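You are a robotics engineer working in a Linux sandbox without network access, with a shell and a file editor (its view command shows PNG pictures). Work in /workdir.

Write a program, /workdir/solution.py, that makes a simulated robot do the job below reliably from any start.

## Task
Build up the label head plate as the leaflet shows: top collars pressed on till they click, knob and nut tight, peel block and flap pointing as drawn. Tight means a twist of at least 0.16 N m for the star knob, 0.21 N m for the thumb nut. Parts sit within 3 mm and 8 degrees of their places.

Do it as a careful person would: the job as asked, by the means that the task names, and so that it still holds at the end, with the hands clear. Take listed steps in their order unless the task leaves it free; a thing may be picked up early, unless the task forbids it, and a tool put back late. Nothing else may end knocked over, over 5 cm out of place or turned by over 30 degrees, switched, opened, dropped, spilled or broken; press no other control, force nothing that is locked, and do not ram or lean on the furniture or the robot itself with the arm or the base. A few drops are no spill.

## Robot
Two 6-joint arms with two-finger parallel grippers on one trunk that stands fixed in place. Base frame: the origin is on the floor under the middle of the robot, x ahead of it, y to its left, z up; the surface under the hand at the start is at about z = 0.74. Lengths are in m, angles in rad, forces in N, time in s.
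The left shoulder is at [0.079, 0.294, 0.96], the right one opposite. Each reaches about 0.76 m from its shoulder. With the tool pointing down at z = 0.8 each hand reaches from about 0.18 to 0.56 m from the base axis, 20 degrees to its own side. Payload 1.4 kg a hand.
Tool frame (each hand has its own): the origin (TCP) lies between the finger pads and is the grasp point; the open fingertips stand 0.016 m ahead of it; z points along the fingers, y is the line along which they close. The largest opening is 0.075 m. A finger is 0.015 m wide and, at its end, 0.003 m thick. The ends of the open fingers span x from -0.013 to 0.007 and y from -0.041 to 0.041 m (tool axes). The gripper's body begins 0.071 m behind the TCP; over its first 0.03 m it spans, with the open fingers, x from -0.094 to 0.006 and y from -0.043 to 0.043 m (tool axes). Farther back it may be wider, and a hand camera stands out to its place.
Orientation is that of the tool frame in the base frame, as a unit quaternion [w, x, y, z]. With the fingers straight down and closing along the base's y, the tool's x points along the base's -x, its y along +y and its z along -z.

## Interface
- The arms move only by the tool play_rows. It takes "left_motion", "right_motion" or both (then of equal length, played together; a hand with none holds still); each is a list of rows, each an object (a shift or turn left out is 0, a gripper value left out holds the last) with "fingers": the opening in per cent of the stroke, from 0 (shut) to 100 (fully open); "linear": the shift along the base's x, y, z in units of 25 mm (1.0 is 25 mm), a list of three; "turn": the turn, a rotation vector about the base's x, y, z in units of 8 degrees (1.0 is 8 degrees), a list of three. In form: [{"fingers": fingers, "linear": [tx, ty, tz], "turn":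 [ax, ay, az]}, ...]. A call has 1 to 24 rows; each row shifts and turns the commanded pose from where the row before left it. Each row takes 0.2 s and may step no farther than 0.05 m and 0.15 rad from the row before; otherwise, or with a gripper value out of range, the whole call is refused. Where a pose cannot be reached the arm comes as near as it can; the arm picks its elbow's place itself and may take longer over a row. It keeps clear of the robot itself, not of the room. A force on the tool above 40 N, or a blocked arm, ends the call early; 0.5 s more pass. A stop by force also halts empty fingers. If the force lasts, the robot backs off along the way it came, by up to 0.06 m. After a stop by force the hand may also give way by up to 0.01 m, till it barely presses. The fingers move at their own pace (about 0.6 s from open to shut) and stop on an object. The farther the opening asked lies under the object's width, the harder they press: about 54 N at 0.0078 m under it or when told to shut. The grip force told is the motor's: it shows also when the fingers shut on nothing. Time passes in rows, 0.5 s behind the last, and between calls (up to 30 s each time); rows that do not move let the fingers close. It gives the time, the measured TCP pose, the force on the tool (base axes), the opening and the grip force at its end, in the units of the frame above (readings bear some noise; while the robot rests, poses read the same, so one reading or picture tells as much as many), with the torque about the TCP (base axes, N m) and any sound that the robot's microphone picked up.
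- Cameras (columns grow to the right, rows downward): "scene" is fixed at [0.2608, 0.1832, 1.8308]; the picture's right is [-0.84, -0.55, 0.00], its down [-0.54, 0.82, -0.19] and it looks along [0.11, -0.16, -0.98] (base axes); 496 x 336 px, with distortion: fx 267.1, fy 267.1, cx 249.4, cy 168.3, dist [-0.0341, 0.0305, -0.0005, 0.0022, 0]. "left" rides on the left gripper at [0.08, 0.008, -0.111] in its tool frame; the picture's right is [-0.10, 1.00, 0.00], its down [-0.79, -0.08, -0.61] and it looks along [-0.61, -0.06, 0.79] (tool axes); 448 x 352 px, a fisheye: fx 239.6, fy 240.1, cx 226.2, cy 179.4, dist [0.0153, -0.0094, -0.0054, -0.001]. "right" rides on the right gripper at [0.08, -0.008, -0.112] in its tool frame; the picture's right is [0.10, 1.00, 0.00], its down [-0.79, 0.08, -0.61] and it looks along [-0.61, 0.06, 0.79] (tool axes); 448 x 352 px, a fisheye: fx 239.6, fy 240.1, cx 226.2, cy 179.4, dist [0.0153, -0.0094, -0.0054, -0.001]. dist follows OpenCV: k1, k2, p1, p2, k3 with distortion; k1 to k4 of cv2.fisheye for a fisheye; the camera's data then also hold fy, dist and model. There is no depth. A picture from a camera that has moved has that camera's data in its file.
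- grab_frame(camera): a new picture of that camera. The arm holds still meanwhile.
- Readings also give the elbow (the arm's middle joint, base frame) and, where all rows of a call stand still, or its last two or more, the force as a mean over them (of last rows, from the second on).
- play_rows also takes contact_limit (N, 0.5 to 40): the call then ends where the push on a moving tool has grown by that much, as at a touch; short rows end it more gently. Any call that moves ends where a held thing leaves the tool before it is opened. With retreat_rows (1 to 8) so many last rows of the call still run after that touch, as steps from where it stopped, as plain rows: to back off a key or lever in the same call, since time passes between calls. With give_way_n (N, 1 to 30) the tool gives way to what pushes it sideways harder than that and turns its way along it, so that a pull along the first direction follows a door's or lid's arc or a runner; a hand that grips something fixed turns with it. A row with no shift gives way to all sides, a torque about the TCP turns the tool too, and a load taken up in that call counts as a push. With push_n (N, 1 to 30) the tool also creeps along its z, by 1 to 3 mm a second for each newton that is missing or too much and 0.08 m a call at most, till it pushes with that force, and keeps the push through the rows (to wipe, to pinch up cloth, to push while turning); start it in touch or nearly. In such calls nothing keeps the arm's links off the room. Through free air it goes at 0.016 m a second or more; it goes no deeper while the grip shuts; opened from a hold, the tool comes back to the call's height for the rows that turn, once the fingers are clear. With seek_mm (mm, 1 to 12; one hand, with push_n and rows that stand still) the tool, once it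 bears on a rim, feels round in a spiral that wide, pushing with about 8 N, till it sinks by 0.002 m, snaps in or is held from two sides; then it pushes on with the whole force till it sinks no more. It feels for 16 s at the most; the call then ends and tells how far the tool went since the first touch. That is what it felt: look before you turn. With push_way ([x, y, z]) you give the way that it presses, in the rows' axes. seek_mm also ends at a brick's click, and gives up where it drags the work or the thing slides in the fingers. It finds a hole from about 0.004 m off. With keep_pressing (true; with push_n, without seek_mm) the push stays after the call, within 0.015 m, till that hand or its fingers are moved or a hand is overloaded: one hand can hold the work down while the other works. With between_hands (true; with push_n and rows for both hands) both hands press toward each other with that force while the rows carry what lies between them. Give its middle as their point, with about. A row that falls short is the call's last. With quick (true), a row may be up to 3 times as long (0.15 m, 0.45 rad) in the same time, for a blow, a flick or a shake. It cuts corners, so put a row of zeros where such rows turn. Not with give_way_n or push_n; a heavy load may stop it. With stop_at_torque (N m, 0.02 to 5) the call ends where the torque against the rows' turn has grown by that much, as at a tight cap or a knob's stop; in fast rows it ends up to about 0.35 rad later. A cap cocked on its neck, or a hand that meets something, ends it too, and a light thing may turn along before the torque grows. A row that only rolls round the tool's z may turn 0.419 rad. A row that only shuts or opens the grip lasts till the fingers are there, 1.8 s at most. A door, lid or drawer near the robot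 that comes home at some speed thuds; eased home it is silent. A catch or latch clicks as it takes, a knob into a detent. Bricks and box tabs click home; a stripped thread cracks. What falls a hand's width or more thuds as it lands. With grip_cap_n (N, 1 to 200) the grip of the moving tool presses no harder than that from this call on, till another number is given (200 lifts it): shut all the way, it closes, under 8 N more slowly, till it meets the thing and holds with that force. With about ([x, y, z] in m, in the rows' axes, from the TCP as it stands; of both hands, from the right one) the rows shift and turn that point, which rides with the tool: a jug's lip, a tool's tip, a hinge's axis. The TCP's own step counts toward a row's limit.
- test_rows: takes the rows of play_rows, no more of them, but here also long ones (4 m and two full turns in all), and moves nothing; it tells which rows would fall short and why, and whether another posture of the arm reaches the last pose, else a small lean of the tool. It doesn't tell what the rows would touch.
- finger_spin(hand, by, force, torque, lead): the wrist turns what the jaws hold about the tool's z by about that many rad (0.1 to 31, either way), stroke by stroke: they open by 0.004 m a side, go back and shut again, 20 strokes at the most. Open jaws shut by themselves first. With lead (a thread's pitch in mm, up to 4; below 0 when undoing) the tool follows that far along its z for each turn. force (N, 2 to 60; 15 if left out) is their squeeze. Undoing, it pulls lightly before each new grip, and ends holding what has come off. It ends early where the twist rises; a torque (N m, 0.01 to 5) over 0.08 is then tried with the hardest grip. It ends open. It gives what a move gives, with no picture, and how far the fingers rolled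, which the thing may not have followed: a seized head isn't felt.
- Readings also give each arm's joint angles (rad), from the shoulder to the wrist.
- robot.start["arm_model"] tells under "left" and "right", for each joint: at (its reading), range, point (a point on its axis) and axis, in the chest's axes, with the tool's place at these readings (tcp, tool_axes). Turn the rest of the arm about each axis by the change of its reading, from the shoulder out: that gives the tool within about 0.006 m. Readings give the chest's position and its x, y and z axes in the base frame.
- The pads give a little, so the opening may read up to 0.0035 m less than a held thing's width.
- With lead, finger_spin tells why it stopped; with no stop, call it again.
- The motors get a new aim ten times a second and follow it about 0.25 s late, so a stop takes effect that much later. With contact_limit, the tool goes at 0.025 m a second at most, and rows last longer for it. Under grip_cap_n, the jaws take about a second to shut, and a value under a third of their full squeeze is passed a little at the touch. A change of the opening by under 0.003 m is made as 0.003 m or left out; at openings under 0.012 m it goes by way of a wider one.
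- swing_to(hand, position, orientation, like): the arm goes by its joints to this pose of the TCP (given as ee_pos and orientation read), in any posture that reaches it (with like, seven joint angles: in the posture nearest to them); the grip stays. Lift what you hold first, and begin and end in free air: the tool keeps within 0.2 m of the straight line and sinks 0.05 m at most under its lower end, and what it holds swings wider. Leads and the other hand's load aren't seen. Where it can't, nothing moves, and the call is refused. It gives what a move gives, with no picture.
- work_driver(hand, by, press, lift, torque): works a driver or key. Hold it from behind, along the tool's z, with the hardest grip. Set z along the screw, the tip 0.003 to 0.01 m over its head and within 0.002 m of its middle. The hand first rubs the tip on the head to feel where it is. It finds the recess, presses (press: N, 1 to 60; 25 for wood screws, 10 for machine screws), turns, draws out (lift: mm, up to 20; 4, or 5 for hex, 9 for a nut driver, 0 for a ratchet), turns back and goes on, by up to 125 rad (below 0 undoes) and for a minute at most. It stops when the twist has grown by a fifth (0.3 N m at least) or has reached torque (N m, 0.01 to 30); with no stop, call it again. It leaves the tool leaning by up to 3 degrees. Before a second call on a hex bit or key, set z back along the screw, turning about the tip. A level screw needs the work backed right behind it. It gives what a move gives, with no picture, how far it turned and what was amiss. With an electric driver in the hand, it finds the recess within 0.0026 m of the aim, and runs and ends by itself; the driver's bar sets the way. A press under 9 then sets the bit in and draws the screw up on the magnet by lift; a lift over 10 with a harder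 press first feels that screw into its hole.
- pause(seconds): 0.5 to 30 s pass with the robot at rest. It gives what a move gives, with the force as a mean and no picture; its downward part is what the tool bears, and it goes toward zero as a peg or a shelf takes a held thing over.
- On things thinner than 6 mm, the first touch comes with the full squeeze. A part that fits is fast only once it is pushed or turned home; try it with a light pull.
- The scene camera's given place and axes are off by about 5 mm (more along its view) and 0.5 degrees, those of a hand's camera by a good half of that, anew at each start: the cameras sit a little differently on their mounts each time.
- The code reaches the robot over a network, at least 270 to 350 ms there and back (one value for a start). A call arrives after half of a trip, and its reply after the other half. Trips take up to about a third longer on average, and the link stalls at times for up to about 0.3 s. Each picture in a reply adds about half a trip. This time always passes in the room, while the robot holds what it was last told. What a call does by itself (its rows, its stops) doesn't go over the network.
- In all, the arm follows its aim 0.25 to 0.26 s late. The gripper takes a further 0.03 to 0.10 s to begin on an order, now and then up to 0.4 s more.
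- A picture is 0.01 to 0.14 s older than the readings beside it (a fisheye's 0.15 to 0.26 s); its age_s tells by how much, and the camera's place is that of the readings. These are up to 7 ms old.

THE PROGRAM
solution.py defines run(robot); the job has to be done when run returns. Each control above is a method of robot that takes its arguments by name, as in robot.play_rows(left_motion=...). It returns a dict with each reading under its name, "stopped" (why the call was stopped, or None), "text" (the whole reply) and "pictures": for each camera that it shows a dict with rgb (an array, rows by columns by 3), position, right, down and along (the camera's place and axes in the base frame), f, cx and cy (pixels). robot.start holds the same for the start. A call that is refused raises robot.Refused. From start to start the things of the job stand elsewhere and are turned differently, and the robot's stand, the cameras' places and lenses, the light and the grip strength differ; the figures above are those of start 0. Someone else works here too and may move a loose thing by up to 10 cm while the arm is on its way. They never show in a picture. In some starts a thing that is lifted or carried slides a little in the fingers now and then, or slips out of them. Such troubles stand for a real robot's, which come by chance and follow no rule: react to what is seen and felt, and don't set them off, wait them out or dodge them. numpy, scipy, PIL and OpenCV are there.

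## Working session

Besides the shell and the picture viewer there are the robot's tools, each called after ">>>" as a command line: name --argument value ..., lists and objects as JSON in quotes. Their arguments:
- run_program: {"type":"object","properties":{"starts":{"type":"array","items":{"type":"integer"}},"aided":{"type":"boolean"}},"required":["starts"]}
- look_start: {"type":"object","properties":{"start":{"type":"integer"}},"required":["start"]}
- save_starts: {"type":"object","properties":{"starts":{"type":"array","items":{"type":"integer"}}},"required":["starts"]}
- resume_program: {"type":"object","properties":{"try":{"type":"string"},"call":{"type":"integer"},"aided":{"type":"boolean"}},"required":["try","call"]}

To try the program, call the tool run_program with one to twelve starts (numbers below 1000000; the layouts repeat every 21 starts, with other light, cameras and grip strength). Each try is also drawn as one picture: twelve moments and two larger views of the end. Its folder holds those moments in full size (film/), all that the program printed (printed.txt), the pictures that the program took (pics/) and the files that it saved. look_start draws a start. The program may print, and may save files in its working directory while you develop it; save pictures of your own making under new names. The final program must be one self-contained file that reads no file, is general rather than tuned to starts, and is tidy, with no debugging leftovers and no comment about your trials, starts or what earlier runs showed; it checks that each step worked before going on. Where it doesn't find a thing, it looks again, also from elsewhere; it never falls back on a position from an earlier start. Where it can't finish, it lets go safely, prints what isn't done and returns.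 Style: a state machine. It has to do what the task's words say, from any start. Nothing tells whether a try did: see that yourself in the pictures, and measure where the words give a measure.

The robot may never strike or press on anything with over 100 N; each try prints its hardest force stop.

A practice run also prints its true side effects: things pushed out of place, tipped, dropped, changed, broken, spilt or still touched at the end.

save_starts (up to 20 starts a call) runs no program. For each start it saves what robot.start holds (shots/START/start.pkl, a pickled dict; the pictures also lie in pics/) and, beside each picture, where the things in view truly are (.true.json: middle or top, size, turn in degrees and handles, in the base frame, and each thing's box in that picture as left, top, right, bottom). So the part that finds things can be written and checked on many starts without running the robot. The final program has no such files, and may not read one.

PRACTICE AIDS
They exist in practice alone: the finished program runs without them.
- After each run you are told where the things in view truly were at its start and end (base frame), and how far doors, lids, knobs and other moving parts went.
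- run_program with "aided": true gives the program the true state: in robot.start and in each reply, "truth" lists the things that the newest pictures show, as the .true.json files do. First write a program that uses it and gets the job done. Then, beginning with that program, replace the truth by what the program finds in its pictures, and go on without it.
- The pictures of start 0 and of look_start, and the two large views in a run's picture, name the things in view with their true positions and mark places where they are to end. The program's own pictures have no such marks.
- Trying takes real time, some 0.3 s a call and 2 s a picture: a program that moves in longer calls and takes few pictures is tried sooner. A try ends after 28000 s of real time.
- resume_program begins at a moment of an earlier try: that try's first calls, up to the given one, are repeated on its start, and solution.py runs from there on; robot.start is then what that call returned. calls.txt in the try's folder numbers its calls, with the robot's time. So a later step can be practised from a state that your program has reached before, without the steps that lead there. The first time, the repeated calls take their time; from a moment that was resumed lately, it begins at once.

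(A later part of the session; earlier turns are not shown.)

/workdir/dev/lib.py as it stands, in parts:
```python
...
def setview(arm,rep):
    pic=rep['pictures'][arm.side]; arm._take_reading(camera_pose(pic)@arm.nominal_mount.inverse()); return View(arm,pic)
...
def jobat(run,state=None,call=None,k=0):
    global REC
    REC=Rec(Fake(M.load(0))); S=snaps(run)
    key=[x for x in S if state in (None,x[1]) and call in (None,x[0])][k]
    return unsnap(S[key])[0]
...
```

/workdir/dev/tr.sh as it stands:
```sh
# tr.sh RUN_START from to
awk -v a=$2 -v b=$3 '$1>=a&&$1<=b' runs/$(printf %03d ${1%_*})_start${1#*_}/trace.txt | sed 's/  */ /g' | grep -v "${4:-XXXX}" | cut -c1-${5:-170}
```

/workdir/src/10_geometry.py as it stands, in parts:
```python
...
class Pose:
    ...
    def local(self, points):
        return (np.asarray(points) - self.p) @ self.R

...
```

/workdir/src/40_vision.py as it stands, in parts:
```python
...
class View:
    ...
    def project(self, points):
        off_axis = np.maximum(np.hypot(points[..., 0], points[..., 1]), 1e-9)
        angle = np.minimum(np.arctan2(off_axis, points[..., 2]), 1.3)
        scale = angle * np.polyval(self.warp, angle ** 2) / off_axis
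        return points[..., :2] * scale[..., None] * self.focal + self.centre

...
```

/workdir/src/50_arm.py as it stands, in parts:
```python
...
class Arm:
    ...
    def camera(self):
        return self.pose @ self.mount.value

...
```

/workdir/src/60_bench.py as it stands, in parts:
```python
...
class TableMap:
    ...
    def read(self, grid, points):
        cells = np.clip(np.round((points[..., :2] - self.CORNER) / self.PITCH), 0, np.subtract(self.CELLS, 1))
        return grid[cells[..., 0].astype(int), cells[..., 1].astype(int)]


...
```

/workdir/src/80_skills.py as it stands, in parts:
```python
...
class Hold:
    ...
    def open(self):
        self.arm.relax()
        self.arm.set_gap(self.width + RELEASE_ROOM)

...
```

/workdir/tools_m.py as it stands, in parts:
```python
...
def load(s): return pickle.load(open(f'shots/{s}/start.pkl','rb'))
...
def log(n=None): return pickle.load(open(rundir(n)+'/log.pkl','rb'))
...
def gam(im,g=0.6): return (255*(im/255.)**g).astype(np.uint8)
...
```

```bash
cd /workdir && sh dev/tr.sh 37_10 371 812 "see . plate [TFN] [^|]*$" 250 | sed 's/see r plate[^|]*|/ /' | cut -c1-140 | grep -v "cpu\|CHOOSE\|strays 1 *$" | head -90
```

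```text
 371 858 DROP star knob from [ 379.8 -358.5 862.3] to [ 458. -383. 749.] tilt 180 on plate False
 371 858 LOST star knob 1 
 372 861 SEARCH star knob 1 
 382 881 strays 3 0.88[ 462.1 -385.1 749.1] l180 0.88[ 462.1 -385.1 749.1] l180
 391 912 strays 6 0.79[ 461.8 -385.3 749.4] l180 0.79[ 461.9 -385.3 749.4] l180
 391 912 PICK star knob 1 right tilt48 swing-61 [ 460.6 -385.8 758.9]
 394 929   star T n124 q0.63 s1.2 c1.1/n124 q0.63 s1.0 c1.1 err[ 2.9 -3.9 19.5] yaw1.2 lean178/180
 397 933   star F n124 q0.59 s1.8 c2.0/n124 q0.60 s1.5 c2.0 err[ 2.9 -3.9 19.5] yaw1.2 lean178/180
 400 936   star F n123 q0.52 s2.2 c3.2/n125 q0.54 s1.5 c3.1 err[ 2.9 -3.9 19.5] yaw1.2 lean178/180
 402 941 close True gap35.5 [ 5.5 0. 14.3]
 402 941 LIFT star knob 1 
 405 944   star F n115 q0.46 s3.7 c2.2/n116 q0.57 s2.9 c2.4 err[ 1.8 -2.9 19.1] yaw1.0 lean179/179
 405 944 SET_DOWN star knob 1 
 409 954   star F n115 q0.60 s2.4 c2.2/n116 q0.55 s2.2 c2.2 err[ 3.1 -10.5 9.4] yaw1.2 lean91/90
 412 962 SEARCH star knob 2 
 423 986 strays 3 
 426 1000 strays 1 0.76[ 474.1 -250.5 757. ] l89 0.64[ 475.3 -252.7 754.8] l61
 426 1000 stock flar flar flar guer guer guer clar clar clar drer clsc peck thut flap
 429 1013 stock flar flar flar guer guer guer clar clar clar drer clsc peck thut flap
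 432 1024 strays 1 0.63[ 335.1 -197.4 772.2] l97 0.58[ 287.6 -144.5 803.9] l78
 432 1024 stock flar flar flar guer guer guer clar clar clar drer clsc peck thut flap
 435 1038 stock flar flar flar guer guer guer clar clar clar drer clsc peck thut flap
 438 1048 strays 1 0.66[ 474.3 -247.8 758.6] l80 0.61[ 481.6 -252. 751.6] l21
 438 1048 stock flar flar flar guer guer guer clar clar clar drer clsc peck thut flap
 441 1060 stock flar flar flar guer guer guer clar clar clar drer clsc peck thut flap
 444 1069 stock flar flar flar guer guer guer clar clar clar drer clsc peck thut flap
 449 1086 stock flar flar flar guer guer guer clar clar clar drer clsc peck thut flap
 452 1099 strays 1 0.73[ 479.1 -250.6 752.8] l37 0.69[ 478.9 -252.8 750.5] l36
 452 1099 stock flar flar flar guer guer guer clar clar clar drer clsc peck thut flap
 455 1111 stock flar flar flar guer guer guer clar clar clar drer clsc peck thut flap
 457 1123 stock flar flar guer guer guer clar clar clar drer clsc peck thut flap clsc
 460 1131 stock flar flar flar guer guer guer clar clar clar drer clsc peck thut flap
 462 1141 strays 1 0.62[497.3 529.8 803.3] l124
 462 1141 stock flar flar flar guer guer guer clar clar clar drer clsc peck thut flap
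 465 1152 strays 1 0.76[345.7 525.4 762.5] l76 0.75[367. 525.9 760.8] l76
 465 1152 stock flar flar flar guer guer guer clar clar clar drer clsc peck thut flap
 477 1186 strays 3 
 488 1222 strays 3 
 500 1260 strays 3 
 509 1290 strays 3 
 519 1321 strays 3 0.75[ 471.9 -248.9 761.5] l91
 529 1354 strays 6 0.57[ 472.9 -242.2 760.5] l90 0.55[ 474. -242. 759.4] l90
 529 1354 PICK star knob 2 right tilt48 swing93 [ 471.1 -232.8 759.2]
 533 1373   star T n86 q0.88 s1.3 c1.3 err[-0.3 15.8 10.4] yaw1.4 lean90/90
 536 1376   star T n78 q0.74 s0.8 c1.5/n77 q0.71 s0.9 c1.4 err[-0.5 16.5 10.1] yaw1.3 lean90/90
 539 1380   star T n81 q0.86 s1.5 c1.4 err[-0.6 16.9 9.8] yaw2.8 lean90/90
 541 1385 close True gap35.5 [-1.4 -0. 9.7]
 541 1385 LIFT star knob 2 
 544 1388   star T n73 q0.82 s2.2 c1.3 err[-1.5 18.8 9.8] yaw4.5 lean89/90
 544 1388 SET_DOWN star knob 2 
 548 1397   star T n74 q0.90 s1.2 c0.4 err[ 3.8 -1.6 -6.7] yaw-0.2 lean1/177
 551 1406 SEARCH star knob 3 
 562 1430 strays 3 0.93[ 473.9 -348. 749.4] l180 0.93[ 473.9 -348. 749.4] l180
 572 1461 strays 6 0.87[ 473.8 -348.3 750. ] l180 0.87[ 473.7 -348.4 749.9] l180
 572 1461 PICK star knob 3 right tilt48 swing0 [ 473.2 -349.5 759.5]
 575 1483   star T n125 q0.70 s0.8 c0.6/n125 q0.70 s0.7 c0.6 err[ 4.8 -2.5 19.8] yaw-0.3 lean178/180
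 578 1486   star F n125 q0.60 s2.1 c2.0/n125 q0.59 s1.2 c2.0 err[ 4.8 -2.5 19.8] yaw-0.3 lean178/180
 581 1489   star F n125 q0.64 s1.8 c2.6/n124 q0.57 s2.2 c2.4 err[ 4.8 -2.5 19.8] yaw-0.3 lean178/180
 582 1492 close True gap34.0 [ 2.5 0. 13.5]
 582 1492 LIFT star knob 3 
 585 1495   star F n107 q0.43 s2.4 c1.6/n108 q0.56 s2.7 c1.7 err[ 4.7 -4.1 20.1] yaw-2.4 lean179/180
 585 1495 SET_DOWN star knob 3 
 589 1507   star T n108 q0.51 s2.9 c1.7/n108 q0.52 s2.6 c1.7 err[2.3 8.1 9.2] yaw0.4 lean91/91
 592 1515 SEARCH star knob 4 
 602 1538 strays 3 0.55[ 470.3 -359.2 762.9] l90
 611 1568 strays 6 
 615 1583 stock flar flar flar guer guer guer clar clar clar drer clsc peck thut flap
 618 1595 stock flar flar flar guer guer guer clar clar clar drer clsc peck thut flap
 621 1606 strays 1 0.57[ 320.3 -189.1 792.8] l77 0.55[ 315.5 -170.5 786.3] l98
 621 1606 stock flar flar flar guer guer guer clar clar clar drer clsc peck thut flap
 623 1619 stock flar flar flar guer guer guer clar clar clar drer clsc peck thut flap
 626 1629 strays 1 0.59[ 472.8 -359.3 755.1] l20 0.58[ 472.2 -357.6 754.9] l63
 626 1629 stock flar flar flar guer guer guer clar clar clar drer clsc peck thut flap
 629 1640 strays 1 0.76[ 474.5 -351.5 756.4] l88 0.75[ 475. -351.4 756.2] l88
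 629 1640 stock flar flar flar guer guer guer clar clar clar drer clsc peck thut flap guer
 629 1640 odd guide roller [ 472.1 -354.5 740. ] err[ -34.9 -420.5 -4. ] yaw-0.0 lean0/0
 632 1649 stock flar flar flar guer guer guer clar clar clar drer clsc peck thut flap guer
 637 1666 stock flar flar flar guer guer guer clar clar clar drer clsc peck thut flap guer
 640 1678 stock flar flar flar guer guer guer clar clar clar drer clsc peck thut flap guer
 643 1690 stock flar flar flar guer guer guer clar clar clar drer clsc peck thut flap guer
 645 1702 stock flar flar flar guer guer guer clar clar clar drer clsc peck thut flap guer
 647 1710 stock flar flar flar guer guer guer clar clar clar drer clsc peck thut flap guer
 650 1720 stock flar flar flar guer guer guer clar clar clar drer clsc peck thut flap guer
 653 1732 strays 1 0.72[417.6 568.5 765.7] l126 0.68[411.9 560.2 760.3] l54
 653 1732 stock flar flar flar guer guer guer clar clar clar drer clsc peck thut flap guer
 664 1765 strays 3 
 675 1797 strays 3 
 687 1840 strays 3 
 698 1868 strays 3 0.60[ 322.7 -181.8 776.1] l102 0.59[ 327.2 -189.6 777.1] l103
 707 1901 strays 6 
```

```bash
cd /workdir && sh dev/tr.sh 37_5 1069 1222 "see . plate [TFN] [^|]*$" 250 | sed 's/see r plate[^|]*|/ /' | cut -c1-140 | grep -v "cpu\|CHOOSE\|strays 1 *$" | head -50; sh dev/tr.sh 37_5 185 267 "see . plate [TFN] [^|]*$" 250 | sed 's/see . plate[^|]*|/ /' | cut -c1-140 | grep -v "cpu\|CHOOSE\|strays 1 *$" | head -30
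```

```text
1069 2753 DROP clamp disc from [ 407.2 -113.8 863.9] to [ 432. -230. 757.] tilt 90 on plate False
1069 2753 LOST clamp disc 1 
1070 2756 SEARCH clamp disc 1 
1079 2776 strays 3 0.59[ 463.4 -113.8 757.8] l66
1089 2803 strays 6 
1092 2815 strays 1 0.76[ 439.2 -235. 753.7] l30 0.74[ 439.8 -235.5 752.5] l29
1092 2815 stock flar flar flar guer guer clar clar clar drer stob peck thut
1095 2824 stock flar flar flar guer guer clar clar clar drer stob peck thut
1098 2832 stock flar flar flar guer guer clar clar clar drer stob peck thut
1100 2842 strays 1 0.70[ 392.6 -329.5 760.7] l58 0.65[ 446. -240.1 760. ] l57
1100 2842 stock flar flar flar guer guer clar clar clar drer stob peck thut
1102 2850 strays 1 0.84[ 651.3 -265.5 775.6] l42 0.61[ 440.9 -232.4 752.2] l90
1102 2850 stock flar flar flar guer guer clar clar clar drer stob peck thut
1105 2859 strays 1 0.58[ 383.8 -484.8 759.2] l81
1105 2859 stock flar flar flar guer guer clar clar clar drer stob peck thut
1108 2867 strays 1 0.63[ 177.3 -668.8 762. ] l97 0.56[ 177.2 -665. 762.1] l84
1108 2867 stock flar flar flar guer guer clar clar clar drer stob peck thut
1113 2884 stock flar flar flar guer guer clar clar clar drer stob peck thut
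1116 2892 strays 1 0.83[ 442.3 -239.1 754.6] l92 0.80[ 444. -240.8 753.1] l39
1116 2892 stock flar flar flar guer guer clar clar clar drer stob peck thut
1119 2900 strays 1 0.63[167.8 128.4 765.2] l75
1119 2900 stock flar flar flar guer guer clar clar clar drer stob peck thut
1121 2910 strays 1 0.89[442.1 320.8 759.1] l43 0.89[442.6 320.8 758.3] l43
1131 2931 strays 3 0.86[448.4 321.8 758.2] l23 0.85[448.3 321.7 758.6] l20
1140 2956 strays 6 0.70[445.7 320.8 759.7] l5 0.70[445.8 320.8 759.6] l4
1140 2956 PICK clamp disc 1 left tilt16 swing0 [446.1 320.8 755.2]
1142 2969 stock flar flar flar guer guer clar clar clar drer stob peck thut
1142 2969 SEARCH clamp disc 2 
1152 2990 strays 3 0.85[447.9 321.4 759.3] l25 0.82[479.6 379.5 757.9] l34
1161 3017 strays 6 0.72[416.9 260.1 759.2] l2 0.70[445.9 319.8 759.4] l4
1161 3017 PICK clamp disc 2 left tilt16 swing0 [417.1 260.1 754.7]
1163 3028 stock flar flar flar guer guer clar clar clar drer stob peck thut
1163 3028 SEARCH clamp disc 3 
1172 3049 strays 3 0.87[418. 260.1 758.2] l26 0.85[418. 260. 758.5] l21
1181 3075 strays 6 0.76[417.5 260.6 759.3] l4 0.76[417.2 260.4 759.6] l4
1181 3075 PICK clamp disc 3 left tilt16 swing0 [417.7 260.4 754.9]
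1184 3089 stock flar flar flar guer guer clar clar clar drer stob peck thut
1184 3089 SEARCH clamp disc 4 
1193 3109 strays 3 0.87[417.9 259.9 758.5] l23 0.82[418.1 259.8 757.7] l31
1202 3135 strays 6 0.70[415.9 259.3 758.9] l4 0.69[416. 259.3 759. ] l3
1202 3135 PICK clamp disc 4 left tilt16 swing0 [416.2 259.3 754.4]
1204 3147 stock flar flar flar guer guer clar clar clar drer stob peck thut
1204 3147 SEARCH clamp disc 5 
1213 3168 strays 3 0.84[418. 260.3 758. ] l31 0.81[475.9 376.1 761.4] l40
1222 3194 strays 6 0.68[415.5 259.2 759.7] l4 0.68[415.6 259.2 759.6] l4
1222 3194 RESULT clamp disc False None time 442 setdowns 0 searches 5
1222 3194 FINISH 0 
 185 447 DROP guide roller from [431.1 175.9 863. ] to [438. 291. 755.] tilt 90 on plate False
 185 447 LOST guide roller 1 
 186 450 SEARCH guide roller 1 
 195 470 strays 3 
 201 492 stock flar flar flar guer guer clar clar clar drer clsc stob peck thut flap
 204 499 strays 1 0.59[282.5 14.6 768.1] l0
 204 499 stock flar flar flar guer guer clar clar clar drer clsc stob peck thut flap
 207 507 stock flar flar flar guer guer clar clar clar drer clsc stob peck thut flap
 209 516 stock flar flar flar guer guer clar clar clar drer clsc stob peck thut flap
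 211 522 stock flar flar flar guer guer clar clar clar drer clsc stob peck thut flap
 214 530 stock flar flar flar guer guer clar clar clar drer clsc stob peck thut flap
 217 537 stock flar flar flar guer guer clar clar clar drer clsc stob peck thut flap
 222 552 stock flar flar flar guer guer clar clar clar drer clsc stob peck thut flap
 225 560 stock flar flar flar guer guer clar clar clar drer clsc stob peck thut flap
 228 567 stock flar flar flar guer guer clar clar clar drer clsc stob peck thut flap
 230 576 strays 1 0.61[449.9 288.7 752.1] l88 0.59[449.8 288.7 752.3] l86
 230 576 stock flar flar flar guer guer clar clar clar drer clsc stob peck thut flap
 232 583 stock flar flar guer guer clar clar clar drer clsc stob peck thut flap clsc
 232 583 odd clamp disc [418.7 261.2 744.1] err[-25.3 618.2 0.6] yaw0.0 lean0/0
 235 591 stock flar flar guer guer clar clar clar drer clsc stob peck thut flap clsc
 235 591 odd clamp disc [418.7 261.2 744.1] err[-25.3 618.2 0.6] yaw0.0 lean0/0
 238 598 stock flar flar guer guer clar clar clar drer clsc stob peck thut flap clsc
 247 621 strays 3 
 256 645 strays 3 
 256 645 PICK guide roller 1 left tilt0 swing0 [508.8 289.7 744. ]
 259 658 stock flar flar flar guer guer clar clar clar drer clsc stob peck thut flap
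 261 663   guide T n74 q0.85 s0.6 c0.7 err[ 8.3 -2.8 -0. ] yaw0.0 lean0/0
 263 666   guide T n74 q0.71 s0.5 c0.9/n75 q0.74 s0.7 c0.9 err[ 8.3 -2.8 -0. ] yaw0.0 lean0/0
 264 668 close True gap21.8 [ 0.3 -0. 8.9]
 264 668 LIFT guide roller 1 
```

```bash
cd /workdir && cat dev/ov.py; cat > tmp/q.py <<'E'
exec(open('dev/lib.py').read())
L=pickle.load(open('runs/037_start10/log.pkl','rb'))
out=[]
for call,P in ((394,(458,-383,749)),(400,(458,-383,749)),(416,(471,-249,757)),(419,(471,-249,757)),(423,(471,-249,757)),(523,(471,-249,757)),(526,(471,-249,757)),(529,(471,-249,757)),(533,(471,-249,757)),(536,(471,-249,757)),(539,(471,-249,757)),(544,None)):
    while L[call][0]!='grab_frame': call-=1
    r=L[call][2]; pic=r['pictures']['right']
    t=[t for t in r['truth'] if t['name']=='star knob']
    if not t: print(call,'none'); continue
    t=t[0]; b=t.get('box'); print(call,{k:v for k,v in t.items() if k!='name'})
    x,y=int((b[0]+b[2])/2),int((b[1]+b[3])/2); im=np.pad(pic['rgb'],((50,50),(50,50),(0,0)))[y:y+100,x:x+100]
    out.append(cv2.resize(M.gam(im,0.6),None,fx=3.4,fy=3.4,interpolation=cv2.INTER_CUBIC))
while len(out)%4: out.append(out[0]*0)
cv2.imwrite('tmp/a.png',np.vstack([np.hstack(out[i:i+4]) for i in range(0,len(out),4)])[...,::-1])
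E
python tmp/q.py
```

```text
# ov.py RUN CALL... : pictures with the last fits drawn in
exec(open('dev/lib.py').read())
run=sys.argv[1]; L=M.log(run); F=pickle.load(open(M.rundir(run)+'/fits.pkl','rb')); base=min(k[0] for k in snaps(run)); ims=[]
for c in sys.argv[2:]:
    c,*box=map(int,c.split(',')); i=c-base
    while L[i][0]!='grab_frame': i-=1
    rgb=list(L[i][2]['pictures'].values())[0]['rgb']
    z=1.4 if not box else 220/box[2]
    ims.append(M.lab(overlay(rgb,[f[2:5] for f in F if f[0]==c],z,box or None),c))
M.mont(ims,2 if len(ims)<5 else 3,'tmp/a.png')
394 {'centre': [0.458, -0.383, 0.749], 'size': [0.037, 0.035, 0.019], 'yaw': 96.0, 'tilt': 180, 'foot_top_z': [0.74, 0.759]}Traceback (most recent call last):
  File "/workdir/tmp/q.py", line 10, in <module>
    x,y=int((b[0]+b[2])/2),int((b[1]+b[3])/2); im=np.pad(pic['rgb'],((50,50),(50,50),(0,0)))[y:y+100,x:x+100]
             ~^^^
TypeError: 'NoneType' object is not subscriptable
```

```bash
cd /workdir && cat > tmp/q.py <<'E'
exec(open('dev/lib.py').read())
L=pickle.load(open('runs/037_start10/log.pkl','rb'))
job=jobat('37_10','SET_DOWN',544); arm=job.hold.arm
out=[]
for call in (394,400,416,419,423,523,526,529,533,536,539,544):
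    while L[call][0]!='grab_frame': call-=1
    r=L[call][2]; v=setview(arm,r)
    t=[t for t in r['truth'] if t['name']=='star knob']
    if not t: print(call,'none'); continue
    t=t[0]; print(call,{k:v for k,v in t.items() if k!='name'})
    x,y=v.project(v.camera.local(np.array(t['centre']))).astype(int); im=np.pad(r['pictures']['right']['rgb'],((50,50),(50,50),(0,0)))[y:y+100,x:x+100]
    out.append(cv2.resize(M.gam(im,0.6),None,fx=3.4,fy=3.4,interpolation=cv2.INTER_CUBIC))
while len(out)%4: out.append(out[0]*0)
cv2.imwrite('tmp/a.png',np.vstack([np.hstack(out[i:i+4]) for i in range(0,len(out),4)])[...,::-1])
E
python tmp/q.py
```

```text
394 {'centre': [0.458, -0.383, 0.749], 'size': [0.037, 0.035, 0.019], 'yaw': 96.0, 'tilt': 180, 'foot_top_z': [0.74, 0.759]}
400 {'centre': [0.458, -0.383, 0.749], 'size': [0.037, 0.035, 0.019], 'yaw': 96.0, 'tilt': 180, 'foot_top_z': [0.74, 0.759]}
416 {'centre': [0.471, -0.248, 0.758], 'size': [0.037, 0.035, 0.019], 'yaw': 9.0, 'tilt': 90, 'foot_top_z': [0.735, 0.78]}
419 {'centre': [0.471, -0.248, 0.758], 'size': [0.037, 0.035, 0.019], 'yaw': 9.0, 'tilt': 90, 'foot_top_z': [0.735, 0.78]}
423 {'centre': [0.471, -0.248, 0.758], 'size': [0.037, 0.035, 0.019], 'yaw': 9.0, 'tilt': 90, 'foot_top_z': [0.735, 0.78]}
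522 {'centre': [0.471, -0.248, 0.758], 'size': [0.037, 0.035, 0.019], 'yaw': 9.0, 'tilt': 90, 'foot_top_z': [0.735, 0.78]}
525 {'centre': [0.471, -0.248, 0.758], 'size': [0.037, 0.035, 0.019], 'yaw': 9.0, 'tilt': 90, 'foot_top_z': [0.735, 0.78]}
529 {'centre': [0.471, -0.248, 0.758], 'size': [0.037, 0.035, 0.019], 'yaw': 9.0, 'tilt': 90, 'foot_top_z': [0.735, 0.78]}
533 {'centre': [0.471, -0.248, 0.758], 'size': [0.037, 0.035, 0.019], 'yaw': 9.0, 'tilt': 90, 'foot_top_z': [0.735, 0.78]}
536 {'centre': [0.471, -0.248, 0.758], 'size': [0.037, 0.035, 0.019], 'yaw': 9.0, 'tilt': 90, 'foot_top_z': [0.735, 0.78]}
539 {'centre': [0.471, -0.248, 0.758], 'size': [0.037, 0.035, 0.019], 'yaw': 9.0, 'tilt': 90, 'foot_top_z': [0.735, 0.78]}
544 {'centre': [0.47, -0.248, 0.805], 'size': [0.037, 0.035, 0.019], 'yaw': 8.0, 'tilt': 90, 'foot_top_z': [0.782, 0.827]}
```

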